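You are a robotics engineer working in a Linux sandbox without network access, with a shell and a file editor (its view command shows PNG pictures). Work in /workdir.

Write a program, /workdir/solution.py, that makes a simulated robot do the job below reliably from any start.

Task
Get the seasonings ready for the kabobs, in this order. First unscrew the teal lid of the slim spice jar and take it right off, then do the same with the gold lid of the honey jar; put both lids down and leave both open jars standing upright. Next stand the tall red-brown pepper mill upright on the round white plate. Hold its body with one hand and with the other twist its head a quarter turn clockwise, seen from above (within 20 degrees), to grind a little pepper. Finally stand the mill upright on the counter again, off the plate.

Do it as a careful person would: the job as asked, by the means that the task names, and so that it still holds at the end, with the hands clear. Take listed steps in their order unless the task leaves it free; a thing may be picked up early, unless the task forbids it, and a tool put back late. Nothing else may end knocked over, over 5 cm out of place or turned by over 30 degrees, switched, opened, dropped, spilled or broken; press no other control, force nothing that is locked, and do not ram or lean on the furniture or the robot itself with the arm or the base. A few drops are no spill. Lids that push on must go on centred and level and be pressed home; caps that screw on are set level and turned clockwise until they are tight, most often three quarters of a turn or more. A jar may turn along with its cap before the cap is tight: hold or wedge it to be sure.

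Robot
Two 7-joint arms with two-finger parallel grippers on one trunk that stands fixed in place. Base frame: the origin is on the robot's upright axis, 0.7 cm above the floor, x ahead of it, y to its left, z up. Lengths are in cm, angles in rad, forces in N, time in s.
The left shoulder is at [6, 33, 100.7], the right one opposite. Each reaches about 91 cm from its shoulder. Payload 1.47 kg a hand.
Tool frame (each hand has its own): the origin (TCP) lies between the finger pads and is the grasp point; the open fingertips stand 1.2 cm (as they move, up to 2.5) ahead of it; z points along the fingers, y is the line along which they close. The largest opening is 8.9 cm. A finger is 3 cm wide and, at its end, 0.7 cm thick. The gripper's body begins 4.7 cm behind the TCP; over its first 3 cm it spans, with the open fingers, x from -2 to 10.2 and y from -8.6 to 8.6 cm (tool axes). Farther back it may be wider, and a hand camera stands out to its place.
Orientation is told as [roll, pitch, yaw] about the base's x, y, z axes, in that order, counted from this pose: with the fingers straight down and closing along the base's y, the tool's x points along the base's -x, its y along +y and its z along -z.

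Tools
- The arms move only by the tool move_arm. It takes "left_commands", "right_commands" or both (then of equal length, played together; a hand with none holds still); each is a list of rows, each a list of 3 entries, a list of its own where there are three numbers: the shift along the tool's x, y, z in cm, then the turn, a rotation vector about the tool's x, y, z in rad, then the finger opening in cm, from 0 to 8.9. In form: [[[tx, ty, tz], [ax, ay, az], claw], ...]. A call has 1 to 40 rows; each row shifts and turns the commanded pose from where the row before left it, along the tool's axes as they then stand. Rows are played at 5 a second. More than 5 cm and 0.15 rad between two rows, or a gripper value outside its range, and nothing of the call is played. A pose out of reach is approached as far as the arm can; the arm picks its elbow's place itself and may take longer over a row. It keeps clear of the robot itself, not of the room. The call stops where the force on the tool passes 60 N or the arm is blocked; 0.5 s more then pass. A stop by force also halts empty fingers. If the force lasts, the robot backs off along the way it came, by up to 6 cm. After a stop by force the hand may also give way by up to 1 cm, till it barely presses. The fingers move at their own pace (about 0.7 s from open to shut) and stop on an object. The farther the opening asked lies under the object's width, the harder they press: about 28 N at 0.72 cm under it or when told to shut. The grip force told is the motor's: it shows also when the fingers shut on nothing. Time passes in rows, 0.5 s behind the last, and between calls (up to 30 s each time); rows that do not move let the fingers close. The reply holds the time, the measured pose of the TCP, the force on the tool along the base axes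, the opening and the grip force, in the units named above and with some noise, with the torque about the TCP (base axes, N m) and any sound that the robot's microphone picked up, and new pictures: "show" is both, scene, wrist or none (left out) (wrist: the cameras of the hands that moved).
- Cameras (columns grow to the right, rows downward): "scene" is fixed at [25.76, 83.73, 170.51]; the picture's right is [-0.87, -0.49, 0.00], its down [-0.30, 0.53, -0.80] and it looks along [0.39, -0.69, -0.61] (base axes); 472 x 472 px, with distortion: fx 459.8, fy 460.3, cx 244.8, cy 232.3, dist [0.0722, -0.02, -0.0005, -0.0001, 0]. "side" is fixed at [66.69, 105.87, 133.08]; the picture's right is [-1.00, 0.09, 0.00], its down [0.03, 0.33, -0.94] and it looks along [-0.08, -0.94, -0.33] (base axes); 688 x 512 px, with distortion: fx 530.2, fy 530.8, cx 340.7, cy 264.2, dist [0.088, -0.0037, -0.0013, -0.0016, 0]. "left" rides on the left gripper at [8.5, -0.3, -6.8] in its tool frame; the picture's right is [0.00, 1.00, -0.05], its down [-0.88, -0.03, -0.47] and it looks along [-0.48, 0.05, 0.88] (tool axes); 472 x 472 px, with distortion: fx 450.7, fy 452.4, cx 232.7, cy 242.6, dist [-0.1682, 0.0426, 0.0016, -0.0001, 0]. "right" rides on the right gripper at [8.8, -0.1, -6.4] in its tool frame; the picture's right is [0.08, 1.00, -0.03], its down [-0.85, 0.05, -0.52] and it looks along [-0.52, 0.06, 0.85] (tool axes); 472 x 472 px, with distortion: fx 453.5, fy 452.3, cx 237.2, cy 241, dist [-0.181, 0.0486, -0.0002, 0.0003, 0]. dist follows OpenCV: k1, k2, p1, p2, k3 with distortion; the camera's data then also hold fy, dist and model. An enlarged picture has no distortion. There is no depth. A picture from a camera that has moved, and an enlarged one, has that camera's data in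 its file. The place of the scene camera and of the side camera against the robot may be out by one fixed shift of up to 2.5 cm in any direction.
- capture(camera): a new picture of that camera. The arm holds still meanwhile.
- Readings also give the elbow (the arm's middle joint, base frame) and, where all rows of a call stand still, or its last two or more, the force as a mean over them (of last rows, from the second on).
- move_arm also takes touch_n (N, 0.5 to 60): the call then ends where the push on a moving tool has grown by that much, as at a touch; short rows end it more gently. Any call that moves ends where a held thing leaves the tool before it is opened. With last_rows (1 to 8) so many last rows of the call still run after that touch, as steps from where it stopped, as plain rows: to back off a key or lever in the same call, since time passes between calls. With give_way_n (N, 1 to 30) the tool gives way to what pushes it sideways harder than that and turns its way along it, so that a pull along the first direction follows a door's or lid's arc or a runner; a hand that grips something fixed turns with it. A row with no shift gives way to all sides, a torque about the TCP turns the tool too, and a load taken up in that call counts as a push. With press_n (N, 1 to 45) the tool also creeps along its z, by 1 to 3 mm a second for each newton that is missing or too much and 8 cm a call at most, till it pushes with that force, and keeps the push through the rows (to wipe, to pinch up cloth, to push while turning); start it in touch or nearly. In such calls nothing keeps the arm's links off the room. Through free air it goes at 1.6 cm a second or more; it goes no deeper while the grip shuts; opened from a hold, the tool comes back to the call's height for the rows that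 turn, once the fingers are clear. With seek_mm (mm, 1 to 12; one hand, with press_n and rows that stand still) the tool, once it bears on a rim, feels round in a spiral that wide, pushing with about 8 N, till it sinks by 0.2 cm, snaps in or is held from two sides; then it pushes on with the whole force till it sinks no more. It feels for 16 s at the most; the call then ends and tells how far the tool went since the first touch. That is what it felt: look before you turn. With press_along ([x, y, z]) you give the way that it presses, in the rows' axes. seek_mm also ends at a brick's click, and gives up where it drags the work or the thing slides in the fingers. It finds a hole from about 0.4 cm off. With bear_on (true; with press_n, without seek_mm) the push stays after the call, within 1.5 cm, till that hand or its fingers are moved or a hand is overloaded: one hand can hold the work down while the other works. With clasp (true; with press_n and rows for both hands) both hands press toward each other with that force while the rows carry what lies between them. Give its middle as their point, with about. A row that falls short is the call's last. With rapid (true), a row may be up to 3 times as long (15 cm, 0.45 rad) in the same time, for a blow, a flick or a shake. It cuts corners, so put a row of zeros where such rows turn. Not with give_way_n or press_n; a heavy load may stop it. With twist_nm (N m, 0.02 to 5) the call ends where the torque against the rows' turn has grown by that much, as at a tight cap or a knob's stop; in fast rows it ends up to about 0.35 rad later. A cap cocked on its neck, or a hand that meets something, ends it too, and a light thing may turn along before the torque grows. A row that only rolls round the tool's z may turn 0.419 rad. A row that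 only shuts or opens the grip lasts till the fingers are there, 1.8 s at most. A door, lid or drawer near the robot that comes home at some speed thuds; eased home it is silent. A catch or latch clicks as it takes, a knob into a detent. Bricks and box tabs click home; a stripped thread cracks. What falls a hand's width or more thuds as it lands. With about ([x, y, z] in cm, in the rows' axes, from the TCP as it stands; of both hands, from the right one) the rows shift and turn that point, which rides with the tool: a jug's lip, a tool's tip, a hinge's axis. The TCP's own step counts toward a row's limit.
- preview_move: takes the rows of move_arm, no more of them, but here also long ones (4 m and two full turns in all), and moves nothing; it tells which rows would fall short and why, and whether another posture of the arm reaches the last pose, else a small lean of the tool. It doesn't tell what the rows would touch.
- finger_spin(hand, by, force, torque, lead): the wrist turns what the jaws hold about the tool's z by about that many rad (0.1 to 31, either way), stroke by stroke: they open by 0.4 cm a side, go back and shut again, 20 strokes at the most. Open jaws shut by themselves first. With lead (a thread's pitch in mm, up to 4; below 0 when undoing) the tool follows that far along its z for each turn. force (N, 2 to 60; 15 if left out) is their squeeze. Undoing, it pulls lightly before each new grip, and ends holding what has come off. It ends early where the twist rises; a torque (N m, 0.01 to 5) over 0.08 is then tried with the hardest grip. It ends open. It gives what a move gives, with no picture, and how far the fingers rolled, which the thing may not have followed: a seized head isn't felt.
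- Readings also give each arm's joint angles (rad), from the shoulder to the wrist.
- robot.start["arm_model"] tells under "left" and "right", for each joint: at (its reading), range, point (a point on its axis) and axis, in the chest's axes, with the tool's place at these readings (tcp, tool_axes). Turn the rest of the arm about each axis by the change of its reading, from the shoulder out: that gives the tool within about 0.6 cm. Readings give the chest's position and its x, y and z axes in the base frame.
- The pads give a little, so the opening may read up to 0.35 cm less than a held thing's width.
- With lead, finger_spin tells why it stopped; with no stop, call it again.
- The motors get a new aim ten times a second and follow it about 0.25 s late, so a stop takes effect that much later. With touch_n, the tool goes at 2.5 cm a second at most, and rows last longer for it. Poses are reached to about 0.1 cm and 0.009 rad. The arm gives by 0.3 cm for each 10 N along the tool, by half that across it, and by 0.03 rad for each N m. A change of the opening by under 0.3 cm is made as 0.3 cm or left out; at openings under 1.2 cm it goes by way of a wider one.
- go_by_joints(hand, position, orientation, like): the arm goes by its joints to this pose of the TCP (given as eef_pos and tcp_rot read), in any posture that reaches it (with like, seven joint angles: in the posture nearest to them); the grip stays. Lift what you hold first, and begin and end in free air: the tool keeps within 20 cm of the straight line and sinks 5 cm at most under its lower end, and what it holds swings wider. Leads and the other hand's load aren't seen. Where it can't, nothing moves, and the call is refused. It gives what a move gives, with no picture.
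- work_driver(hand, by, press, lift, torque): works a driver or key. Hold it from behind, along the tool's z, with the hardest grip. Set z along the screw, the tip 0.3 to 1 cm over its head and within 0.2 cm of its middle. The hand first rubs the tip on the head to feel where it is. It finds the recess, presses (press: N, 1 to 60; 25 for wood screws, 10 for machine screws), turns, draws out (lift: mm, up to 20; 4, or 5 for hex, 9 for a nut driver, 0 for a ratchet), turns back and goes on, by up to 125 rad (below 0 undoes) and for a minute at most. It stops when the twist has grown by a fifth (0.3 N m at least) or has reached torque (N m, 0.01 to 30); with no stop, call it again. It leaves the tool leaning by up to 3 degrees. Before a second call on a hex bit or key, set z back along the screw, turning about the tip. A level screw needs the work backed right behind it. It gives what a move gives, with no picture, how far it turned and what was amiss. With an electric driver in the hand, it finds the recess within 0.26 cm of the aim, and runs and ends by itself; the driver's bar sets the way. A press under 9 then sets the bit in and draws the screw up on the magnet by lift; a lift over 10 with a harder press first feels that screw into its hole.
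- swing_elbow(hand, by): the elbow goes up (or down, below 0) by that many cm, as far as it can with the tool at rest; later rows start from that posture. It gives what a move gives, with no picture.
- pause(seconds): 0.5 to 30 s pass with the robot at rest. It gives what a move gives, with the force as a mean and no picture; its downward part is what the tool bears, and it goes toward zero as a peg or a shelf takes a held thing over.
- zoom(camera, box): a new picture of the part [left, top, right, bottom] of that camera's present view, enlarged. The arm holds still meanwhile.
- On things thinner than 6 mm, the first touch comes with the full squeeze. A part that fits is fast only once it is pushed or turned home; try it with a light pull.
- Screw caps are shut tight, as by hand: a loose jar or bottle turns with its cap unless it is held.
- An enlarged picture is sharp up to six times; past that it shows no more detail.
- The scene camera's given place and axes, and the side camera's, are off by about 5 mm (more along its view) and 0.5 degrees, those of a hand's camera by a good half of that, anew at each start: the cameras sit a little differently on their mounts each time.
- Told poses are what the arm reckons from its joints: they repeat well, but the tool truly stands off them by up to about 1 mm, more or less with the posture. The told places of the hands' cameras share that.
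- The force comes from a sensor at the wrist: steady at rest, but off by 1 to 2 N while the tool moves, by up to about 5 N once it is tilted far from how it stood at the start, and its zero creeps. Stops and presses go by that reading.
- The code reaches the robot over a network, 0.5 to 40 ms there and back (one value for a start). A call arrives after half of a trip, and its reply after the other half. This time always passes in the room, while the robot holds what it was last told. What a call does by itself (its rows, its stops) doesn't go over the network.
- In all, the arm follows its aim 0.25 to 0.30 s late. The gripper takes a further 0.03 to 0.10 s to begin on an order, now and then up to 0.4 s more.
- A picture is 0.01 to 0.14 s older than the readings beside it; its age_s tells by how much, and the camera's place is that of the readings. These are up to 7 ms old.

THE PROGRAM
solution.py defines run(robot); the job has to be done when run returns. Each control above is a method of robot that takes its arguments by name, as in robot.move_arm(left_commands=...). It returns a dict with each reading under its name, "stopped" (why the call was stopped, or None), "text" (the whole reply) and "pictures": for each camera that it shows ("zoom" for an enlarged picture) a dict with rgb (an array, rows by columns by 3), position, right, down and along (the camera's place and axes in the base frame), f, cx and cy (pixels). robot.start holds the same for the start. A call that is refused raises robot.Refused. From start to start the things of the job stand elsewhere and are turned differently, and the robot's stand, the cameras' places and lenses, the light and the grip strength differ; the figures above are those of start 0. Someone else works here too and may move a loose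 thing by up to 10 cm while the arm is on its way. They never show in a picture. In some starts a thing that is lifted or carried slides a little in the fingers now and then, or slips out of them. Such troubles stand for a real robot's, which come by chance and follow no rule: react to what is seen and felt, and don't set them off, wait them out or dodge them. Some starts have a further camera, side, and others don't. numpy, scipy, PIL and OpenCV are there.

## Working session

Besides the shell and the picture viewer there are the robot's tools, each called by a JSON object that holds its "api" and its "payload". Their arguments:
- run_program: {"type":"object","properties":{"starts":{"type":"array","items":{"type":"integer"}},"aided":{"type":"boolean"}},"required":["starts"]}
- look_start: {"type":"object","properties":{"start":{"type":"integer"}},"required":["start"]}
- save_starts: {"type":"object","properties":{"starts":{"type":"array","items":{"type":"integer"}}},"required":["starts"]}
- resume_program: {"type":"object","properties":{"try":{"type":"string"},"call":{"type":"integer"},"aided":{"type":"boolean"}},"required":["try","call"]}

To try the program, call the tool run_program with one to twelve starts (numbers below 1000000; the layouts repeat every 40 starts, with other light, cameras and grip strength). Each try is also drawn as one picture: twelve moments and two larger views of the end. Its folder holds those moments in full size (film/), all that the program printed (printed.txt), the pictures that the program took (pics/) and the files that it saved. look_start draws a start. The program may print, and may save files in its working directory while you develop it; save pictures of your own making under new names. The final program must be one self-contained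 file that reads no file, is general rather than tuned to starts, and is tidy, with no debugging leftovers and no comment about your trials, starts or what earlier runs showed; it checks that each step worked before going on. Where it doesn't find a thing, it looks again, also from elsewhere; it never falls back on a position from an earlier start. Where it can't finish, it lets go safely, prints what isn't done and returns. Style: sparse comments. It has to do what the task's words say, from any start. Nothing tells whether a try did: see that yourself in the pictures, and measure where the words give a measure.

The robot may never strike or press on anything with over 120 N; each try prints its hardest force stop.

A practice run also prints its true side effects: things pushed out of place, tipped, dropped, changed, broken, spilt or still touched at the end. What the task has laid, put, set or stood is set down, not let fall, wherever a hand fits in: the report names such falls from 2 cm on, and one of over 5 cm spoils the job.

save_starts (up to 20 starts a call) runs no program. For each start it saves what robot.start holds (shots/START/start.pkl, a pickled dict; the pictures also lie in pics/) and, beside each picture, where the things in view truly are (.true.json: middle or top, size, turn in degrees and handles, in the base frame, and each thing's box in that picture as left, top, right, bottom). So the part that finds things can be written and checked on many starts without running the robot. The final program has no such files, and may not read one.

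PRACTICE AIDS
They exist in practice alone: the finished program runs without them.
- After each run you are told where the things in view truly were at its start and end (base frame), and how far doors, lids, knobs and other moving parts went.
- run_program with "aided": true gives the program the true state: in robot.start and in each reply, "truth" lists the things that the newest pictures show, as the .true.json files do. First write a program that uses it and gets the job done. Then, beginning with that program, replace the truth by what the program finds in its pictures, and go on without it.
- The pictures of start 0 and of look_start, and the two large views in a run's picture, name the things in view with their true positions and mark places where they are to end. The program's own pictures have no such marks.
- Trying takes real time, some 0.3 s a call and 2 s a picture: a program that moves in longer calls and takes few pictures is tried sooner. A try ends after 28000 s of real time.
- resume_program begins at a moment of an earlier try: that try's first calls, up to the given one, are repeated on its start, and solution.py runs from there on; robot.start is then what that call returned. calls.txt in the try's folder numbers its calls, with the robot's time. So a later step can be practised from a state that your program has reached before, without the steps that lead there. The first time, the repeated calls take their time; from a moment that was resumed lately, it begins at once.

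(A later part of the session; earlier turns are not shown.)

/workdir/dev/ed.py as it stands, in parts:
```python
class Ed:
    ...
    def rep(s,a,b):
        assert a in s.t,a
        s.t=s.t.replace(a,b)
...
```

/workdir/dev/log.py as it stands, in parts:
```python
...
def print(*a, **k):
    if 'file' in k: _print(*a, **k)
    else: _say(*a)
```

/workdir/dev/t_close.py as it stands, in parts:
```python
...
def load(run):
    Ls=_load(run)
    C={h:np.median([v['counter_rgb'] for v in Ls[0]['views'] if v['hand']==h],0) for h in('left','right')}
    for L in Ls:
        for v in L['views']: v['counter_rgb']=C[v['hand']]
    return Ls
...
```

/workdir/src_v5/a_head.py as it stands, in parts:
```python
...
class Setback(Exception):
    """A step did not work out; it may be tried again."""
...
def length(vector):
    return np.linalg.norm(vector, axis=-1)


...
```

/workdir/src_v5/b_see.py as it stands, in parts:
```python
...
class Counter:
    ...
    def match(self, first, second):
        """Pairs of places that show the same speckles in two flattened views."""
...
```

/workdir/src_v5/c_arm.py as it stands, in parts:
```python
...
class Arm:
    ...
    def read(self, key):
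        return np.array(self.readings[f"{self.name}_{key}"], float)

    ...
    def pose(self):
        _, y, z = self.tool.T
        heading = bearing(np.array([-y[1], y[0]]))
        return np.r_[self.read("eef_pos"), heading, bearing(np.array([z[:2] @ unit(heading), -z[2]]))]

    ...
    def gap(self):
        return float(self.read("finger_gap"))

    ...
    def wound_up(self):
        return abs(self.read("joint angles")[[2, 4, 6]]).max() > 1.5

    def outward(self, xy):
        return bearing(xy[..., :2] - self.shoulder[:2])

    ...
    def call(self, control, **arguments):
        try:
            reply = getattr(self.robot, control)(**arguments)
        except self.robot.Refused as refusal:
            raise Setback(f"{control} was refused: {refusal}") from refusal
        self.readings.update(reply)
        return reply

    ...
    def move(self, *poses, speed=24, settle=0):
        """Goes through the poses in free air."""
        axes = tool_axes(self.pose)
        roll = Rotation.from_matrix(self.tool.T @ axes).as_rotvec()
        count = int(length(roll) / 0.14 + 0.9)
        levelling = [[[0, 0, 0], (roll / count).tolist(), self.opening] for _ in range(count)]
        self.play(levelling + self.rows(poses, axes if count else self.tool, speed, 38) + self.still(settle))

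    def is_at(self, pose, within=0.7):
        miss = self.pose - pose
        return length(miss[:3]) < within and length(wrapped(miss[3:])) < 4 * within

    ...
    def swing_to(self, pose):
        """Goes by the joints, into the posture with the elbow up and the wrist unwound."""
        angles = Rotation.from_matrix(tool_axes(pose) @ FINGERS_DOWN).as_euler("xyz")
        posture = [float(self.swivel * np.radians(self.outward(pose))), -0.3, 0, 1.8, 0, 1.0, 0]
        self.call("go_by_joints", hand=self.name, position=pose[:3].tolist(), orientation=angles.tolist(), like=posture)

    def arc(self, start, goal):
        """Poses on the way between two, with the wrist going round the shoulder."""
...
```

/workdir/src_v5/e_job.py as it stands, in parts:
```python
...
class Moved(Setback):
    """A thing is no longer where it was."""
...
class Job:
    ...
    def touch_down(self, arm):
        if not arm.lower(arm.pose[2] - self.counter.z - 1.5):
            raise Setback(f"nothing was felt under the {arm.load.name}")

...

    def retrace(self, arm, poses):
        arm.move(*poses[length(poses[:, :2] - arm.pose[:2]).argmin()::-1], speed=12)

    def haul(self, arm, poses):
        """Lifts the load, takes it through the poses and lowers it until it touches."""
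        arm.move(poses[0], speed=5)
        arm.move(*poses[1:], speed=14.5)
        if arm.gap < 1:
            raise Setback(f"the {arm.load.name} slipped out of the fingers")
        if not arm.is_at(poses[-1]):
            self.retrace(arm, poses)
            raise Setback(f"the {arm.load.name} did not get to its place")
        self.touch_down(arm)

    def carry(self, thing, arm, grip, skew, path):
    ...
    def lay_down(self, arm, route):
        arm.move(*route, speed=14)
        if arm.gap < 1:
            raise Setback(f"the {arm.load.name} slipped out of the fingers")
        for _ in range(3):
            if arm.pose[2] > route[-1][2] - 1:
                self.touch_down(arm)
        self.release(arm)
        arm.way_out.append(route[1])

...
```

```bash
cd /workdir && python3 - <<'E'
import pickle,glob
f=sorted(glob.glob('shots/*/start.pkl'))[0]
s=pickle.load(open(f,'rb'))
for h in ('left','right'):
    m=s['arm_model'][h]
    for k,v in m.items(): print(h,k,v)
E
ls dev
```

```text
left at [0.65397, -0.21834, 0.06528, 1.29172, 0.01728, 2.06682, -2.41484]
left range [[-3.05433, 3.05433], [-2.02458, 2.05949], [-3.05433, 3.05433], [-0.05236, 3.15905], [-3.05433, 3.05433], [-1.65806, 3.10669], [-3.05433, 3.05433]]
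left point [[6.0, 33.0, 0.0], [6.0, 33.0, 0.0], [0.96, 36.86, 28.6], [4.81, 33.48, 29.74], [24.5, 15.86, 52.88], [24.5, 15.86, 52.88], [30.18, 10.8, 43.18]]
left axis [[0.0, 0.0, -1.0], [0.6084, 0.7937, 0.0], [0.1719, -0.1318, -0.9763], [0.6576, 0.7533, 0.0141], [-0.6578, 0.5832, -0.4767], [0.6638, 0.7479, -0.0011], [0.0001, 0.0014, 1.0]]
left slides [False, False, False, False, False, False, False]
left tcp [30.18, 10.78, 28.2]
left tool_axes [[-1.0, -0.0008, 0.0001], [-0.0008, 1.0, -0.0014], [-0.0001, -0.0014, -1.0]]
right at [1.25158, -0.4681, -0.48677, 1.63747, -0.22567, 1.91532, -2.40995]
right range [[-3.05433, 3.05433], [-2.02458, 2.05949], [-3.05433, 3.05433], [-0.05236, 3.15905], [-3.05433, 3.05433], [-1.65806, 3.10669], [-3.05433, 3.05433]]
right point [[6.0, -33.0, 0.0], [6.0, -33.0, 0.0], [1.85, -45.55, 26.15], [5.48, -42.39, 28.24], [28.71, -23.84, 46.94], [28.71, -23.84, 46.94], [34.36, -18.75, 37.25]]
right axis [[0.0, 0.0, 1.0], [-0.9495, 0.3139, 0.0], [-0.1416, -0.4284, 0.8924], [-0.7081, 0.6738, 0.2111], [0.6996, 0.6292, 0.3385], [-0.6688, 0.7434, 0.0005], [0.0003, 0.0009, -1.0]]
right slides [False, False, False, False, False, False, False]
right tcp [34.36, -18.74, 22.27]
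right tool_axes [[-1.0, -0.001, -0.0003], [-0.001, 1.0, 0.0009], [0.0003, 0.0009, -1.0]]
base0.py
build.sh
carries.py
e1.py
e10.py
e11.py
e2.py
e3.py
e4.py
e5.py
e6.py
e7.py
e8.py
e9.py
ed.py
ends.py
errs.py
final_v5.py
fix.py
grinds.py
jumps.py
keep.py
lastpics.py
lg.sh
log.py
looks.py
mont.py
rect.py
res.py
slips.py
sum.py
t_close.py
t_drop.py
t_fit.py
t_mock.py
t_plan.py
t_see.py
track.py
v1.py
v2.py
v3.py
v4.py
v_at.py
v_fit.py
v_raw.py
```

```bash
cd /workdir && ls runs/*/log.txt | wc -l; grep -H "out of reach" runs/0[12]*/log.txt runs/03*/log.txt | sed -e 's/gap.* q / q /' -e 's/right hand out of reach, approached as far as the arm can://' -e 's/left hand out of reach, approached as far as the arm can://' -e 's/runs.//' -e 's/.log.txt//' | cut -c1-230 | tail -70
```

```text
67
019_start100:   0.0 ## start (67.8 34.4 94.1 1.4 42.0) q (-3.09 -0.24 3.02 2.27 -0.22 -0.20 0.20) el (18.0 33.0 127.9)  row 14 (row 14: joint 1 at its end (1 is at the shoulder); short by 0.5 cm and 0.0 rad)
019_start100: 472.6 ## lift (67.9 34.4 94.1 1.2 42.1) q (-3.08 -0.24 2.96 2.24 -0.47 -0.20 0.43) el (18.1 33.1 127.9)  row 1 (row 1: joint 1 at its end (1 is at the shoulder); short by 1.5 cm and 0.017 rad)
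019_start100: 473.4 ## elbow up (67.9 34.4 94.1 1.3 42.1) q (-3.08 -0.24 2.96 2.24 -0.47 -0.20 0.43) el (18.1 33.1 127.9)  row 1
019_start100: 477.6 ## elbow up (68.1 34.3 118.7 1.2 43.4) q (-2.42 0.06 2.42 1.84 -0.09 0.54 0.06) el (9.9 34.2 130.2)  row 1
019_start100: 490.6 ## elbow up (67.9 34.2 120.0 1.0 42.5) q (-2.04 0.13 2.08 1.83 -0.23 0.56 0.15) el (9.5 36.2 130.1)  row 1
020_start100: 328.3 #189 r move 9  (59.31 -25.47 127.00 7.52 46.51)  q (-2.7 -0.7 1.5 0.5 -1.8 -1.6 2.8)   row 6 (row 6: joint 6 at its end (1 is at the shoulder); short by 2.1 cm and 0.035 rad)
021_start119: 559.4 #317 r move 9  (53.67 0.21 127.31 35.10 39.29)  q (0.9 0.7 -1.4 0.5 -1.9 -1.4 2.9)   row 6 (row 6: the arm is stretched; short by 0.3 cm and 0.105 rad)
022_start124:  86.2 #51 l move 7  (50.74 -6.40 125.25 -36.81 39.81)  q (0.8 0.6 -0.0 0.4 3.1 -1.3 -3.0)   row 3 (row 3: the arm is stretched; short by 0.7 cm and 0.035 rad)
022_start124: 492.7 #276 l move 7  (57.27 17.14 127.22 -17.45 45.82)  q (3.1 -0.6 -1.9 0.6 2.2 -1.5 -2.9)   row 4 (row 4: joint 1 at its end (1 is at the shoulder); short by 0.4 cm and 0.017 rad)
022_start124: 494.1 #278 l move 12  (59.24 22.13 127.05 -11.89 45.65)  q (3.1 -0.7 -1.5 0.5 1.8 -1.6 -2.9)   row 2 (row 2: joint 1, 6 at its end (1 is at the shoulder); short by 3.2 cm and 0.052 rad)
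022_start125: 180.6 #109 r move 7  (51.55 6.44 127.56 41.14 28.29)  q (3.1 -0.5 -1.6 1.1 2.1 -1.0 -2.6)   row 3 (row 3: joint 1 at its end (1 is at the shoulder); short by 1.7 cm and 0.105 rad)
022_start129:   5.6 #3 l move 3  (31.85 -3.88 129.12 179.94 90.00)  q (0.9 0.4 0.3 0.4 -0.1 2.3 -2.1)   row 3 (row 3: the arm is stretched; short by 0.9 cm and 0.0 rad)
022_start129: 192.8 #112 l move 31  (29.39 -33.70 111.78 -34.70 11.96)  q (1.1 0.3 0.4 1.7 -1.8 0.9 2.0)   row 28 (row 28: the arm would meet the other arm; short by 1.0 cm and 0.0 rad)
022_start142:   5.2 #3 l move 2  (31.35 -5.81 127.98 179.89 90.00)  q (1.0 0.4 0.1 0.5 -0.0 2.2 -2.1)   row 2 (row 2: the arm is stretched; short by 2.0 cm and 0.0 rad)
030_start2020: 243.8 #142 r move 10  (64.74 0.23 103.42 3.12 78.20)  q (3.1 -1.1 -1.6 1.0 -1.3 1.7 0.9)   row 4 (row 4: joint 1 at its end (1 is at the shoulder); short by 1.2 cm and 0.035 rad)
030_start2020: 251.3 #147 r move 7  (64.82 0.29 103.32 2.96 77.62)  q (3.1 -1.1 -1.6 1.0 -1.3 1.7 0.9)   row 2 (row 2: joint 1 at its end (1 is at the shoulder); short by 3.8 cm and 0.105 rad)
030_start2020: 362.8 #203 r move 15  (66.74 19.80 111.58 41.41 24.62)  q (3.1 -1.2 -1.6 1.3 -2.0 0.7 0.8)   row 14 (row 14: joint 1 at its end (1 is at the shoulder); short by 1.8 cm and 0.017 rad)
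```

```bash
cd /workdir && awk '$1<=225' runs/030_start2020/log.txt | grep -E " r (move|go)" | sed -e 's/gap.* q / q /' | cut -c1-120 | awk 'NR<=22 || NR%4==0'
```

```text
   1.2 #1 r move 3  (34.43 -18.70 130.01 179.89 90.00)  q (1.2 -0.3 -0.5 1.2 -0.2 2.1 -2.5)  
   4.8 #2 r go_b 0  (43.22 -54.54 129.97 -29.93 51.90)  q (-0.5 -0.5 -0.0 1.8 -0.0 1.1 0.0)  
  13.1 #5 r move 15  (59.99 -9.99 127.44 22.84 59.12)  q (-0.0 0.1 0.5 1.3 -0.1 1.3 0.0)  
  15.2 #7 r move 7  (59.56 -24.83 127.36 9.15 58.89)  q (-0.2 -0.1 0.3 1.5 0.0 1.2 -0.0)  
  17.2 #9 r move 7  (59.34 -39.51 127.49 -6.97 59.00)  q (-0.3 -0.1 0.1 1.5 0.0 1.2 -0.0)  
  25.7 #15 r move 9  (66.95 -17.94 126.31 13.90 46.68)  q (-0.1 0.0 0.3 1.5 -0.0 0.9 0.0)  
  28.2 #17 r move 9  (67.92 -38.05 126.53 -4.35 50.01)  q (-0.2 0.1 0.2 1.4 -0.0 1.0 0.0)  
  30.2 #19 r move 7  (61.32 -49.15 127.01 -16.50 59.00)  q (-0.3 0.0 0.1 1.3 -0.0 1.2 0.0)  
  32.2 #21 r move 7  (64.34 -57.43 126.26 -22.54 44.62)  q (-0.4 0.0 -0.0 1.5 0.0 0.8 -0.0)  
  34.3 #23 r move 7  (56.78 -68.73 126.45 -35.14 50.41)  q (-0.5 0.1 -0.1 1.4 0.0 1.0 -0.0)  
  67.6 #37 r move 11  (53.56 -34.79 126.58 -1.66 47.20)  q (-0.3 -0.5 0.2 2.0 0.2 0.9 -0.1)  
  74.2 #40 r move 14  (47.62 -1.42 106.40 36.98 24.57)  q (1.2 -0.3 -0.4 2.6 0.5 -0.4 -0.5)  
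  76.6 #42 r move 6  (53.30 2.88 98.38 37.23 24.97)  q (1.3 0.2 -0.7 2.4 -0.2 -0.7 0.3)  
  78.7 #44 r move 5  (58.31 6.79 95.42 37.17 24.97)  q (1.1 0.5 -0.6 2.2 -0.3 -0.7 0.4)  
  80.4 #45 r move 1  (58.33 6.79 95.51 37.20 25.20)  q (1.1 0.5 -0.6 2.2 -0.3 -0.7 0.5)  
  81.4 #46 r move 2  (58.26 6.72 96.75 37.52 25.14)  q (1.1 0.5 -0.6 2.2 -0.3 -0.6 0.4)  
  84.7 #47 r move 13  (63.50 -18.68 96.77 25.12 24.91)  q (0.7 0.4 -0.8 2.4 -0.7 -0.8 0.6)  
  86.8 #48 r move 19 {'touch_n': 3} (63.62 -18.69 95.51 25.12 24.91)  q (0.7 0.4 -0.8 2.4 -0.7 -0.9 0.6) stopped in row 
  87.8 #49 r move 1  (63.62 -18.69 95.51 25.12 24.91)  q (0.7 0.4 -0.8 2.4 -0.7 -0.9 0.6)  
  90.2 #50 r move 9  (51.22 -24.37 120.62 25.16 25.03)  q (0.9 -0.9 -0.7 2.5 -0.7 0.3 0.2)  
  92.2 #51 r move 7  (52.10 -21.60 126.54 13.95 46.51)  q (1.0 -0.6 -0.5 2.0 -0.5 1.0 0.3)  
  95.6 #53 r move 7  (53.78 -34.77 126.54 -1.70 47.43)  q (0.8 -0.6 -0.6 1.9 -0.6 1.0 0.4)  
 114.1 #63 r move 16  (63.94 -18.49 109.90 11.44 75.10)  q (1.0 0.3 -0.9 1.5 0.3 1.2 -0.1)  
 122.5 #67 r move 11  (63.97 -18.47 102.01 12.01 89.71)  q (0.8 0.5 -0.8 1.3 0.4 1.4 -0.2)  
 126.8 #71 r move 4  (63.99 -18.49 101.89 -64.43 90.17)  q (0.9 0.6 -1.0 1.3 0.5 1.5 1.1)  
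 132.3 #75 r move 1  (64.01 -18.48 101.93 11.49 90.11)  q (0.8 0.6 -0.8 1.3 0.4 1.4 -0.2)  
 138.4 #79 r move 11  (64.01 -18.50 101.94 11.72 89.89)  q (0.8 0.5 -0.8 1.3 0.4 1.4 -0.2)  
 142.4 #83 r move 4  (63.98 -18.55 101.85 -64.43 90.11)  q (0.9 0.6 -1.0 1.3 0.5 1.5 1.1)  
 149.0 #87 r move 4 {'touch_n': 6} (63.97 -18.46 104.37 11.72 90.11)  q (0.8 0.6 -0.8 1.2 0.4 1.5 -0.2)  
 159.0 #91 r move 9  (60.19 -25.41 120.03 -48.09 81.41)  q (0.8 0.5 -1.1 0.9 0.3 1.8 0.8)  
 208.6 #119 r move 6 {'touch_n': 6} (62.54 -6.42 101.50 -72.68 90.29)  q (3.0 -0.9 -1.9 1.1 -0.8 1.6 2.1)  
 214.6 #123 r move 1  (62.54 -6.42 101.66 3.13 90.52)  q (2.9 -0.9 -1.8 1.1 -0.9 1.7 0.8)  
 221.3 #127 r move 11  (62.56 -6.46 101.65 3.19 90.11)  q (2.9 -1.0 -1.8 1.1 -0.9 1.7 0.8)  
```

```bash
cd /workdir && awk '$1>=158 && $1<=209' runs/030_start2020/log.txt | grep -v -e capture -e " fit " | cut -c1-200; echo ...; awk '$1>=240 && $1<=272' runs/030_start2020/log.txt | grep -v -e capture -e " fit " | cut -c1-330
```

```text
 159.0 #91 r move 9  (60.19 -25.41 120.03 -48.09 81.41) gap 5.39 F (-0.1 0.1 -0.5) T (-0.02 -0.02 -0.01) q (0.8 0.5 -1.1 0.9 0.3 1.8 0.8)  
 161.5 #92 r move 10  (43.21 -54.48 127.03 -30.06 51.61) gap 8.87 F (-0.1 0.0 -0.6) T (-0.03 -0.06 -0.01) q (0.8 -0.9 -0.6 1.9 -0.9 1.5 0.6)  
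 162.7 #93 l move 1  (63.56 -18.27 96.04 -26.44 12.02) gap 7.89 F (0.2 -0.3 0.5) T (0.03 0.07 0.03) q (-1.6 -1.2 2.0 1.7 0.1 -0.5 1.0)  
 165.5 #94 l move 11  (50.44 -11.61 126.48 -26.44 12.13) gap 7.89 F (0.5 -0.1 0.8) T (0.04 0.12 -0.02) q (-0.7 -0.5 1.3 2.0 -0.1 -0.0 0.6)  
 167.4 #95 l move 7  (56.36 -8.81 126.30 -40.48 34.48) gap 8.87 F (0.2 0.2 0.7) T (0.03 0.08 -0.03) q (-0.5 0.1 1.2 1.7 -0.1 0.5 0.0)  
 167.4    locate lid of the spice jar True (71.72 -22.75)  z 90.85
 167.4 ## plan carry c25 honey jar left h4.6 p25 0 (67.6 -3.8) (62.5 -6.4) cpu 2
 172.5 #97 l move 9  (55.56 3.48 106.42 -30.86 24.80) gap 8.87 F (0.1 -0.1 0.4) T (0.03 0.05 0.01) q (-0.6 -0.1 1.2 2.1 2.6 0.0 -2.5)  
 172.5    locate honey jar True (67.68 -3.72) ERR (0.08 -0.02) z 90.84
 175.1 #99 l move 6  (61.74 -0.17 98.44 -30.92 24.80) gap 8.87 F (0.5 0.1 0.6) T (0.02 0.09 -0.04) q (-1.6 -0.5 2.1 2.0 2.6 0.3 -2.2)  
 175.1    locate honey jar True (67.76 -3.74) ERR (0.16 -0.04) z 90.84
 176.9 #101 l move 5  (67.21 -3.47 95.34 -30.58 25.20) gap 8.87 F (0.6 -0.3 0.8) T (0.05 0.13 -0.01) q (-1.8 -0.7 2.3 1.7 2.5 0.3 -2.0)  
 178.6 #102 l move 1  (67.22 -3.44 95.34 -30.48 25.20) gap 6.87 F (0.2 0.0 0.6) T (0.02 0.06 -0.03) q (-1.8 -0.7 2.3 1.7 2.5 0.3 -2.0)  
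 179.6 #103 l move 2  (67.24 -3.50 96.71 -31.06 25.31) gap 6.87 F (0.4 0.0 -2.3) T (0.03 0.08 -0.03) q (-1.8 -0.7 2.3 1.7 2.4 0.3 -2.0)  
 181.0 #104 l move 3  (62.06 -6.20 96.62 -34.81 24.91) gap 6.87 F (0.3 -0.1 -2.3) T (0.03 0.07 -0.01) q (-1.7 -0.6 2.2 1.8 2.5 0.3 -2.1)  
 183.1 #105 l move 18 {'touch_n': 3} (62.15 -6.17 95.33 -34.82 24.91) gap 6.87 F (0.2 0.0 0.3) T (0.08 0.11 -0.01) q (-1.7 -0.6 2.2 1.8 2.6 0.3 -2.1) stopped in row 8 (left hand): the force on the too
 184.0 #106 l move 1  (62.15 -6.16 95.33 -34.82 24.91) gap 8.84 F (0.3 0.0 0.5) T (0.03 0.07 -0.01) q (-1.7 -0.6 2.2 1.8 2.6 0.3 -2.1)  
 186.8 #107 l move 9  (50.95 1.80 120.61 -34.74 24.79) gap 8.84 F (0.3 0.5 0.6) T (0.02 0.07 -0.06) q (-0.0 -0.4 0.6 2.2 1.0 0.2 -0.8)  
 188.7 #108 l move 7  (52.93 1.06 126.47 -34.98 46.97) gap 8.84 F (0.2 0.0 0.4) T (0.02 0.05 -0.01) q (-0.4 -0.3 0.9 1.7 0.4 0.9 -0.2)  
 188.7    locate honey jar True (62.50 -6.46) ERR (0.00 -0.06) z 90.84
 188.7 ## plan unscrew c9 honey jar left h5.2 p12 0 (62.5 -6.5)  cpu 1
 193.8 #110 l move 13  (50.13 2.20 107.04 -34.99 12.02) gap 8.84 F (0.3 0.1 0.7) T (0.05 0.09 -0.03) q (-0.4 -0.5 1.0 2.4 2.8 0.4 -2.4)  
 193.8    locate honey jar True (62.52 -6.42) ERR (0.02 -0.02) z 90.84
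 196.2 #112 l move 7  (56.49 -2.21 97.48 -34.88 12.02) gap 8.84 F (0.2 -0.3 0.7) T (0.06 0.09 0.03) q (-1.2 -0.6 1.8 2.2 3.0 0.6 -2.4)  
 196.2    locate honey jar True (62.66 -6.48) ERR (0.16 -0.08) z 90.84
 198.0 #114 l move 5  (62.10 -6.20 96.01 -34.88 12.02) gap 8.84 F (0.4 -0.1 0.7) T (0.05 0.09 -0.02) q (-1.5 -0.8 2.0 2.0 2.9 0.6 -2.3)  
 199.7 #115 l move 1  (62.10 -6.19 96.03 -34.88 12.02) gap 6.87 F (-0.3 0.3 0.7) T (0.08 0.05 0.00) q (-1.5 -0.8 2.0 2.0 2.9 0.6 -2.3)  
 199.7    locate honey jar True (62.53 -6.44) ERR (0.03 -0.04) z 90.84
 204.0 #117 r move 18  (62.59 -6.53 109.54 3.04 74.93) gap 7.68 F (-0.1 0.2 -0.2) T (-0.05 -0.04 -0.01) q (2.8 -0.6 -1.9 1.3 -0.7 1.4 0.8)  
 206.8 #118 r move 11  (62.47 -6.42 104.30 -72.91 89.77) gap 7.68 F (-0.2 0.1 0.3) T (-0.02 -0.03 0.00) q (3.0 -0.8 -1.9 1.0 -0.8 1.7 2.0)  
 208.6 #119 r move 6 {'touch_n': 6} (62.54 -6.42 101.50 -72.68 90.29) gap 7.68 F (-0.1 0.0 -0.1) T (0.00 -0.01 0.00) q (3.0 -0.9 -1.9 1.1 -0.8 1.6 2.1)  
...
 240.7 #140 r move 2  (62.57 -6.47 102.29 3.19 90.17) gap 5.89 F (-0.3 0.1 0.2) T (-0.03 -0.04 0.00) q (3.0 -0.9 -1.8 1.0 -0.9 1.7 0.8)  
 242.1 #141 r move 4 {'touch_n': 6} (62.57 -6.42 104.04 3.07 90.17) gap 5.89 F (-0.3 0.0 0.1) T (-0.01 -0.04 0.00) q (3.0 -0.9 -1.8 1.0 -0.9 1.8 0.8)  
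 243.8 #142 r move 10  (64.74 0.23 103.42 3.12 78.20) gap 5.83 F (-0.4 0.6 -0.1) T (-0.09 -0.04 -0.02) q (3.1 -1.1 -1.6 1.0 -1.3 1.7 0.9)  right hand out of reach, approached as far as the arm can: row 4 (row 4: joint 1 at its end (1 is at the shoulder); short by 1.2 cm and 0.035 rad)
 246.6 #143 r move 40 {'touch_n': 3} (64.79 0.19 101.29 3.09 78.37) gap 5.83 F (0.8 -0.2 0.4) T (0.01 0.04 0.02) q (3.0 -1.1 -1.6 1.1 -1.3 1.7 0.9) stopped in row 11 (right hand): the force on the tool changed by as much as was asked (hand on the other arm); the commanded pose now lies on the row's line, as far along as the tool
 247.8 #144 r move 38 {'touch_n': 3} (64.74 0.23 101.21 3.10 78.20) gap 5.83 F (0.3 0.1 0.1) T (-0.04 0.00 0.00) q (3.0 -1.1 -1.6 1.1 -1.3 1.7 0.9) stopped in row 3 (right hand): the force on the tool changed by as much as was asked (hand on the other arm); the commanded pose now lies on the row's line, as far along as the tool 
 249.4 #145 r move 37 {'touch_n': 3} (64.73 0.18 100.38 2.96 77.91) gap 5.83 F (0.4 0.8 -0.4) T (-0.06 -0.04 -0.04) q (3.0 -1.1 -1.6 1.1 -1.3 1.6 1.0) stopped in row 5 (right hand): the force on the tool changed by as much as was asked (hand on the other arm); the commanded pose now lies on the row's line, as far along as the to
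 250.3 #146 r move 1  (64.72 0.25 100.51 3.07 77.91) gap 7.28 F (0.7 2.5 0.3) T (-0.04 -0.03 0.01) q (3.0 -1.1 -1.6 1.1 -1.3 1.6 1.0)  
 251.3 #147 r move 7  (64.82 0.29 103.32 2.96 77.62) gap 7.31 F (-0.2 0.1 0.1) T (-0.03 -0.03 -0.01) q (3.1 -1.1 -1.6 1.0 -1.3 1.7 0.9)  right hand out of reach, approached as far as the arm can: row 2 (row 2: joint 1 at its end (1 is at the shoulder); short by 3.8 cm and 0.105 rad)
 252.9 #148 r move 5  (57.11 -4.47 120.08 2.98 77.62) gap 7.31 F (0.3 -0.1 0.0) T (-0.01 0.01 -0.01) q (3.1 -0.8 -1.5 0.9 -1.2 2.0 0.8)  
 256.4 #149 r move 14  (43.24 -54.45 126.85 -29.96 51.90) gap 8.87 F (0.2 0.0 0.0) T (-0.02 0.02 -0.01) q (1.4 -1.2 -0.5 1.8 -1.4 1.9 0.8)  
 257.4 #150 l move 1  (62.00 -6.19 96.02 -34.69 11.49) gap 8.87 F (0.3 -0.2 0.6) T (0.05 0.08 0.00) q (-1.5 -0.8 2.0 2.0 3.0 0.6 -2.3)  
 260.4 #151 l move 11  (50.02 2.31 126.41 -34.80 11.79) gap 8.87 F (0.2 -0.1 0.7) T (0.05 0.08 -0.01) q (0.2 -0.4 0.5 2.1 1.5 -0.0 -1.3)  
 262.8 #152 l move 9  (54.54 6.68 126.43 -29.52 47.31) gap 8.87 F (0.2 -0.1 0.7) T (0.04 0.07 0.00) q (-0.5 -0.3 0.8 1.7 0.4 0.9 -0.3)  
 262.8    locate lid of the honey jar True (71.80 2.40)  z 90.84
 265.2 #154 l move 7  (49.62 13.47 126.32 -24.48 29.78) gap 8.87 F (0.1 -0.1 0.2) T (0.01 0.03 0.00) q (-0.3 -0.7 0.5 2.2 0.8 0.6 -0.6)  
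 265.2    locate lid of the honey jar True (71.80 2.44)  z 90.84
 265.2 ## plan carry c35 spice jar right h6.8 p68 15 (64.0 -18.5) (58.7 7.1) cpu 1
 269.2 #156 r move 9  (53.71 -34.72 126.61 -2.19 47.03) gap 8.87 F (-0.1 0.3 -0.2) T (-0.05 -0.04 -0.04) q (1.8 -1.1 -0.7 1.9 -1.4 1.7 0.8)  
 269.2    locate pepper mill True (65.99 -34.99) ERR (-0.01 0.01) z 90.84
```

```bash
cd /workdir && ls runs/030_start2020/film runs/030_start2020/pics | tr '\n' ' '
```

```text
runs/030_start2020/film: 00_0s.png 01_28s.png 02_71s.png 03_96s.png 04_123s.png 05_156s.png 06_198s.png 07_247s.png 08_308s.png 09_386s.png 10_481s.png 11_582s.png  runs/030_start2020/pics: 000_left.json 000_left.png 000_right.json 000_right.png 000_scene.json 000_scene.png 000_side.json 000_side.png 008_right.json 008_right.png 010_right.json 010_right.png 012_right.json 012_right.png 015_left.json 015_left.png 017_left.json 017_left.png 019_right.json 019_right.png 022_right.json 022_right.png 024_right.json 024_right.png 026_right.json 026_right.png 029_right.json 029_right.png 031_left.json 031_left.png 033_left.json 033_left.png 036_left.json 036_left.png 038_left.json 038_left.png 040_left.json 040_left.png 043_left.json 043_left.png 045_right.json 045_right.png 049_right.json 049_right.png 052_right.json 052_right.png 063_right.json 063_right.png 066_right.json 066_right.png 070_left.json 070_left.png 072_left.json 072_left.png 076_left.json 076_left.png 117_left.json 117_left.png 119_left.json 119_left.png 122_left.json 122_left.png 132_left.json 132_left.png 134_left.json 134_left.png 136_left.json 136_left.png 140_left.json 140_left.png 182_left.json 182_left.png 184_left.json 184_left.png 186_right.json 186_right.png 190_right.json 190_right.png 192_right.json 192_right.png 205_right.json 205_right.png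 208_left.json 208_left.png 211_left.json 211_left.png 214_left.json 214_left.png 220_left.json 220_left.png 222_right.json 222_right.png 224_right.json 224_right.png 228_right.json 228_right.png 230_right.json 230_right.png 245_right.json 245_right.png 248_left.json 248_left.png 251_left.json 251_left.png 253_left.json 253_left.png 263_left.json 263_left.png 265_left.json 265_left.png 267_left.json 267_left.png 269_left.json 269_left.png 279_left.json 279_left.png 283_right.json 283_right.png 285_right.json 285_right.png 300_right.json 300_right.png 303_left.json 303_left.png 305_left.json 305_left.png 315_left.json 315_left.png 317_left.json 317_left.png 319_left.json 319_left.png 321_left.json 321_left.png 323_left.json 323_left.png 325_left.json 325_left.png 327_left.json 327_left.png 329_left.json 329_left.png 331_left.json 331_left.png 334_left.json 334_left.png 336_left.json 336_left.png 345_left.json 345_left.png 347_left.json 347_left.png 349_left.json 349_left.png 353_left.json 353_left.png 358_left.json 358_left.png 360_left.json 360_left.png 
```

```bash
cd /workdir && echo unaided; sed -n 138,156p runs/029_start2020/calls.txt | tr '\n' ';'; echo; echo aided; sed -n 138,156p runs/030_start2020/calls.txt | tr '\n' ';'; echo; grep -l REFUSED runs/*/log.txt; grep -H "other arm" runs/*/log.txt | cut -c1-110
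cat > dev/posture.py <<'E'
import re,glob,sys,numpy as np
pat=re.compile(r'^\s*([\d.]+) #(\d+) ([lr]) (move|go_b) \d+ .*?\(([-\d. ]+)\) gap.* q \(([-\d. ]+)\)')
rows=[]
for f in sorted(sum((glob.glob('runs/%s/log.txt'%a) for a in sys.argv[1:]),[])):
    seq={'l':[],'r':[]}
    for line in open(f):
        m=pat.match(line)
        if m:
            p=np.array(m[5].split(),float); q=np.array(m[6].split(),float)
            if len(p)==5: seq[m[3]].append((float(m[1]),m[4],p,q))
    for h,s in seq.items():
        sg=1 if h=='l' else -1
        rest=np.array([43.2,54.5*sg])
        idx=[k for k,e in enumerate(s) if np.linalg.norm(e[2][:2]-rest)<1.5 and (k+1==len(s) or np.linalg.norm(s[k+1][2][:2]-rest)>1.5)]
        for a,b in zip(idx,idx[1:]+[len(s)]):
            if b-a<3: continue
            q=s[a][3]; dev=q[0]+0.52
            turner=any(e[2][4]>85 for e in s[a+1:min(a+4,b)])
            rows.append((dev,max(abs(e[3][0]) for e in s[a+1:b]),turner,f,s[a][0],h))
for turner in (True,False):
  print('turner',turner)
  for lo,hi in ((-9,-1),(-1,-.55),(-.55,-.15),(-.15,.15),(.15,.55),(.55,1),(1,1.5),(1.5,9)):
    v=np.array([r[1] for r in rows if lo<=r[0]<hi and r[2]==turner])
    if len(v): print(lo,hi,len(v),'median %.1f p90 %.1f max %.1f  >2.6: %d'%(np.median(v),np.percentile(v,90),v.max(),(v>2.6).sum()))
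for r in rows:
    if r[1]>2.6: print('%.1f %.1f'%r[:2],*r[2:])
E
python3 dev/posture.py '02[0-9]_*' '03*'
```

```text
unaided
138 236.5 s move_arm;139 239.3 s move_arm;140 240.3 s move_arm;141 241.6 s move_arm;142 244.6 s move_arm;143 246.7 s move_arm;144 247.7 s move_arm;145 250.6 s move_arm;146 254.3 s move_arm;147 255.5 s move_arm;148 258.4 s move_arm;149 260.8 s move_arm;150 260.9 s capture;151 264.8 s move_arm;152 264.8 s capture;153 268.1 s move_arm;154 270.6 s move_arm;155 270.7 s capture;156 272.9 s move_arm;
aided
138 237.0 s move_arm;139 239.8 s move_arm;140 240.7 s move_arm;141 242.1 s move_arm;142 243.8 s move_arm;143 246.6 s move_arm;144 247.8 s move_arm;145 249.4 s move_arm;146 250.3 s move_arm;147 251.3 s move_arm;148 252.9 s move_arm;149 256.4 s move_arm;150 257.4 s move_arm;151 260.4 s move_arm;152 262.8 s move_arm;153 262.8 s capture;154 265.2 s move_arm;155 265.2 s capture;156 269.2 s move_arm;
runs/022_start129/log.txt: 192.8 #112 l move 31  (29.39 -33.70 111.78 -34.70 11.96) gap 8.87 F (-1.3 -1.1 0.4)
runs/030_start2020/log.txt: 246.6 #143 r move 40 {'touch_n': 3} (64.79 0.19 101.29 3.09 78.37) gap 5.83 F (0.8
runs/030_start2020/log.txt: 247.8 #144 r move 38 {'touch_n': 3} (64.74 0.23 101.21 3.10 78.20) gap 5.83 F (0.3
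runs/030_start2020/log.txt: 249.4 #145 r move 37 {'touch_n': 3} (64.73 0.18 100.38 2.96 77.91) gap 5.83 F (0.4
turner True
-0.55 -0.15 9 median 0.3 p90 0.5 max 0.7  >2.6: 0
-0.15 0.15 40 median 0.2 p90 0.4 max 0.6  >2.6: 0
0.15 0.55 11 median 0.1 p90 0.5 max 0.5  >2.6: 0
0.55 1 3 median 0.8 p90 1.0 max 1.0  >2.6: 0
1 1.5 4 median 1.6 p90 2.9 max 3.1  >2.6: 1
turner False
-1 -0.55 7 median 1.7 p90 2.4 max 2.4  >2.6: 0
-0.55 -0.15 35 median 0.8 p90 2.1 max 2.7  >2.6: 1
-0.15 0.15 155 median 0.9 p90 1.8 max 3.1  >2.6: 4
0.15 0.55 54 median 0.6 p90 1.5 max 2.7  >2.6: 1
0.55 1 26 median 0.9 p90 1.4 max 2.9  >2.6: 1
1 1.5 5 median 1.2 p90 1.4 max 1.4  >2.6: 0
1.5 9 3 median 2.9 p90 3.1 max 3.1  >2.6: 2
-0.2 2.7 False runs/020_start100/log.txt 267.6 r
0.8 2.9 False runs/021_start113/log.txt 411.0 l
-0.1 2.9 False runs/021_start116/log.txt 66.9 l
-0.1 3.1 False runs/022_start124/log.txt 368.4 l
0.0 3.1 False runs/022_start125/log.txt 9.0 r
0.4 2.7 False runs/022_start154/log.txt 357.5 l
0.0 2.7 False runs/022_start156/log.txt 4.5 l
1.3 3.1 True runs/030_start2020/log.txt 161.5 r
1.9 2.9 False runs/030_start2020/log.txt 256.4 r
2.0 3.1 False runs/030_start2020/log.txt 311.1 r
```

View /workdir/runs/029_start2020/film/07_248s.png

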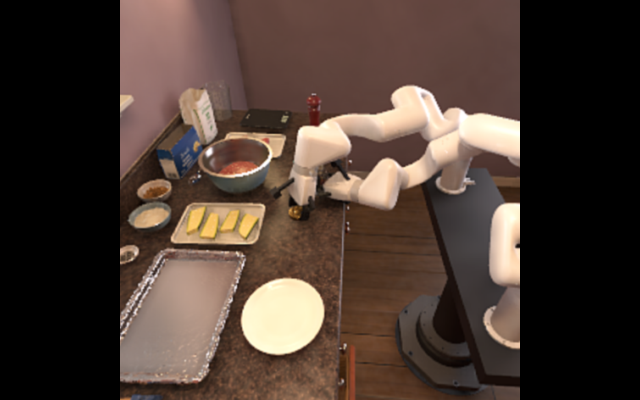

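```bash
cd /workdir && export OMP_NUM_THREADS=1 OPENBLAS_NUM_THREADS=1 && PYTHONPATH=dev python3 - <<'E'
from ed import Ed
with Ed('src/c_arm.py') as e:
    e.rep('''        return abs(self.read("joint angles")[[2, 4, 6]]).max() > 1.5
''','''        """Whether the joints have drifted toward a posture in which one of them may come to its end."""
        return abs(self.read("joint angles") - self.easy_posture(self.pose))[::2].max() > 0.75

    def easy_posture(self, pose):
        """Joint angles with the elbow up and the wrist unwound."""
        return [float(self.swivel * np.radians(self.outward(pose))), -0.3, 0, 1.8, 0, 1.0, 0]
''')
    e.rep('''        """Goes by the joints, into the posture with the elbow up and the wrist unwound."""
''','')
    e.rep('''        posture = [float(self.swivel * np.radians(self.outward(pose))), -0.3, 0, 1.8, 0, 1.0, 0]
        self.call("go_by_joints", hand=self.name, position=pose[:3].tolist(), orientation=angles.tolist(), like=posture)
''','''        self.call("go_by_joints", hand=self.name, position=pose[:3].tolist(), orientation=angles.tolist(),
                  like=self.easy_posture(pose))
''')
with Ed('src/e_job.py') as e:
    e.rep('''    def retrace(self, arm, poses):
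        arm.move(*poses[length(poses[:, :2] - arm.pose[:2]).argmin()::-1], speed=12)

    def haul(self, arm, poses):
        """Lifts the load, takes it through the poses and lowers it until it touches."""
        arm.move(poses[0], speed=5)
        arm.move(*poses[1:], speed=14.5)
        if arm.gap < 1:
            raise Setback(f"the {arm.load.name} slipped out of the fingers")
        if not arm.is_at(poses[-1]):
            self.retrace(arm, poses)
            raise Setback(f"the {arm.load.name} did not get to its place")
        self.touch_down(arm)
''','''    def check_arrival(self, arm, poses):
        """A load that has not got to the last pose is taken back by the way it came."""
        if arm.gap < 1:
            raise Setback(f"the {arm.load.name} slipped out of the fingers")
        if not arm.is_at(poses[-1]):
            distance = length(poses[:, :3] - arm.pose[:3])
            detour = distance[:-1] + distance[1:] - length(np.diff(poses[:, :3], axis=0))
            arm.move(*poses[detour.argmin()::-1], speed=12)
            raise Setback(f"the {arm.load.name} did not get to its place")

    def haul(self, arm, poses):
        """Lifts the load, takes it through the poses and lowers it until it touches."""
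        arm.move(poses[0], speed=5)
        arm.move(*poses[1:], speed=14.5)
        self.check_arrival(arm, poses)
        self.touch_down(arm)
''')
    e.rep('''            self.retrace(arm, poses)
            raise Moved(''','''            arm.move(*poses[::-1], speed=12)
            raise Moved(''')
    e.rep('''        arm.move(*route, speed=14)
        if arm.gap < 1:
            raise Setback(f"the {arm.load.name} slipped out of the fingers")
''','''        arm.move(*route, speed=14, settle=1)
        self.check_arrival(arm, route)
''')
E
grep -n retrace src/*.py; cat dev/t_mock.py | head -120; cat dev/fix.py | head -30
```

```text
"""Plays the whole job against a kinematic stand-in and reports the least clearances along the real rows."""
import sys,os,traceback
code=open('dev/t_plan.py').read().split('def sim(')[0].replace("'src/","os.environ.get('SRC','src')+'/")
exec(code)
class Mock:
    class Refused(Exception): pass
    def __init__(self,J,s):
        self.J=J; self.z=J.counter.z; self.rng=np.random.default_rng(s+7)
        self.w={t:np.r_[t.xy,self.z] for t in J.things}; self.on={j:j.lid for j in J.jars}
        self.held={}; self.where={}; self.least={}; self.ctx=''; self.target=None; self.log=[]; self.t=0
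        for a in J.arms:
            a.robot=self; put(a,J.rest_pose(a),8.9); a.readings[a.name+'_joint angles']=np.zeros(7); a.readings[a.name+'_wrist_force']=np.zeros(3)
    def note(self,what,d):
        k=(self.ctx,what)
        if d<self.least.get(k,9): self.least[k]=d; self.where[k]=" ".join(f.name for f in traceback.extract_stack()[-8:-5])+" "+str(np.round(self.a.pose,1))+self.a.name
    def cyl(self,sp,t):
        p=self.w[t]; beside=length(sp[...,:2]-p[:2])-t.radius; above=sp[...,2]-p[2]-t.height
        return (np.hypot(beside.clip(0),above.clip(0))-sp[...,3]).min()
    def check(self,a,poses,gap):
        self.a=a; sp=a.spheres(poses,gap); load,off=self.held.get(a,(None,None))
        for t in self.w:
            if t is load or (t is self.target or t is self.tlid) and (self.close or len(a.way_out)): continue
            self.note('hand-'+t.name,self.cyl(sp,t))
        o=a.partner.spheres(a.partner.pose,a.partner.gap)
        self.note('arms',1.0*(self.ctx[:1] in 'ug')+(length(sp[...,None,:3]-o[:,:3])-sp[...,3:]-o[:,3]).min())
        K=self.J.counter
        self.note('counter',0.8+(np.hypot((-K.depth(sp)).clip(0),(sp[...,2]-self.z).clip(0))-sp[...,3]).min())
        self.note('reach',2.2+a.slack(poses).min())
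        if load is not None and off is not None:
            p=poses[:,:3]+off
            for t in self.w:
                if t is load: continue
                beside=length(p[:,:2]-self.w[t][:2])-t.radius-load.radius; above=p[:,2]-self.w[t][2]-t.height
                if t is self.J.plate: beside=np.maximum(beside,-beside-2*load.radius-2.5)
                self.note('load-'+t.name,np.maximum(beside,above).min()+(0.6 if t is self.target else 0)*1 if not(t is self.target and beside.max()<-2*load.radius) else 9)
            if load is self.tlid and length(p[-1,:2]-self.w[self.target][:2])>1:
                self.note('lid-otherhand',(np.hypot((length(p[:,None,:2]-o[:,:2])-load.radius).clip(0),(abs(p[:,None,2]+load.height/2-o[:,2])-load.height/2).clip(0))-o[:,3]).min())
            self.note('load-room',0.3+np.maximum(K.room_at(p)-load.radius,p[:,2]-self.z-2.8).min())
    def move_arm(self,left_commands=None,right_commands=None,touch_n=None,press_n=None,**k):
        J=self.J; a=J.arms[0 if left_commands else 1]; pos,ax,gap=a.read('eef_pos'),a.tool,a.gap; self.t+=.5
        for sh,tu,op in left_commands or right_commands:
            self.t+=.2; before=a.pose
            if op==0 and a not in self.held:
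                t=min((t for t in self.w if t is not J.plate),key=lambda t:length(self.w[t][:2]-pos[:2])); off=self.w[t]-pos
                if length(off[:2])>1.5: gap=0
                elif t is J.mill:
                    gap=2*np.interp(-off[2],*np.array(MILL_PROFILE).T); self.held[a]=(t,None if a.partner in self.held else off)
                elif a.partner in self.held:
                    lid=self.on.pop(t); self.w[lid]=self.w[t]+[0,0,LID_SEAT]; gap=2*lid.radius; self.held[a]=(lid,self.w[lid]-pos)
                else: gap=2*t.radius; self.held[a]=(t,off)
            elif op>0: self.held.pop(a,None); gap=op
            step=ax@sh; pos=pos+step; ax=ax@Rotation.from_rotvec(tu).as_matrix(); load,off=self.held.get(a,(None,None)); stop=None
            if touch_n and step[2]<0:
                onp=length(pos[:2]-self.w[J.plate][:2])<6
                low=self.z+PLATE_FLOOR*onp-off[2] if off is not None else self.z+3.3 if onp else -99
                if pos[2]<low: pos[2]=low; stop='as much as was asked'
            a.readings.update({a.name+'_eef_pos':pos,a.name+'_tcp_rot':Rotation.from_matrix(ax@FINGERS_DOWN).as_euler('xyz'),a.name+'_finger_gap':gap})
            if press_n:
                self.w[J.plate][:2]+=step[:2]
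                for t in self.w:
                    if t is not J.plate: self.note('plate-'+t.name,length(self.w[t][:2]-self.w[J.plate][:2])-t.radius-J.plate.radius)
            d=a.pose-before; d[3:]=wrapped(d[3:]); self.check(a,np.linspace(before,before+d,5)[1:],gap)
            if off is not None: self.w[load]=pos+off
            if stop: return {'stopped':stop}
        return {'stopped':None}
def sim(s):
    J=setup(s); M=Mock(J,s); t0=time.time(); nop=lambda *a,**k:None; M.close=False; M.tlid=None
    J.begin=J.notice=J.counter.colour=J.counter.register=J.counter.adjust=nop
    for a in J.arms: a.photograph=lambda:NS(remount=nop,hand='')
    def locate(t,views,within=0): t.xy=M.w[t][:2]+M.rng.normal(0,.07,2); return True
    J.locate=locate
    for step in 'carry','slide','unscrew','grind':
        def f(t,arm,g,*r,step=step,real=getattr(J,step)):
            nm={'spice jar':'S','honey jar':'H','pepper mill':'M','plate':'P'}.get(t.name,'L')
            M.ctx=f'{step[0]}{nm}{arm.name[0]}{g.pitch}#{len(M.log)}'; M.log.append(M.ctx.split('#')[0]); M.target,M.tlid,M.close=t,t.lid,True
            try: real(t,arm,g,*r)
            finally: M.close=False
        setattr(J,step,f)
    globals()['print']=lambda x:M.log.append(f'[{x}]')
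    try: J.work()
    except Setback as e: M.log.append(f'FAIL {e}')
    J.let_go(); del globals()['print']
    lim=float(os.environ.get('LIM',.55))
    return f'{s} {time.time()-t0:.0f}s '+' '.join(M.log+J.undone())+''.join(f'\n     !! {s} {c} {w} {d:.1f} {M.where[c,w]}' for (c,w),d in M.least.items() if d<lim)
if __name__=='__main__':
    from multiprocessing import Pool
    with Pool(2) as p:
        for r in p.imap(sim,eval(sys.argv[1])): print(r,flush=True)
_FIX = True
```

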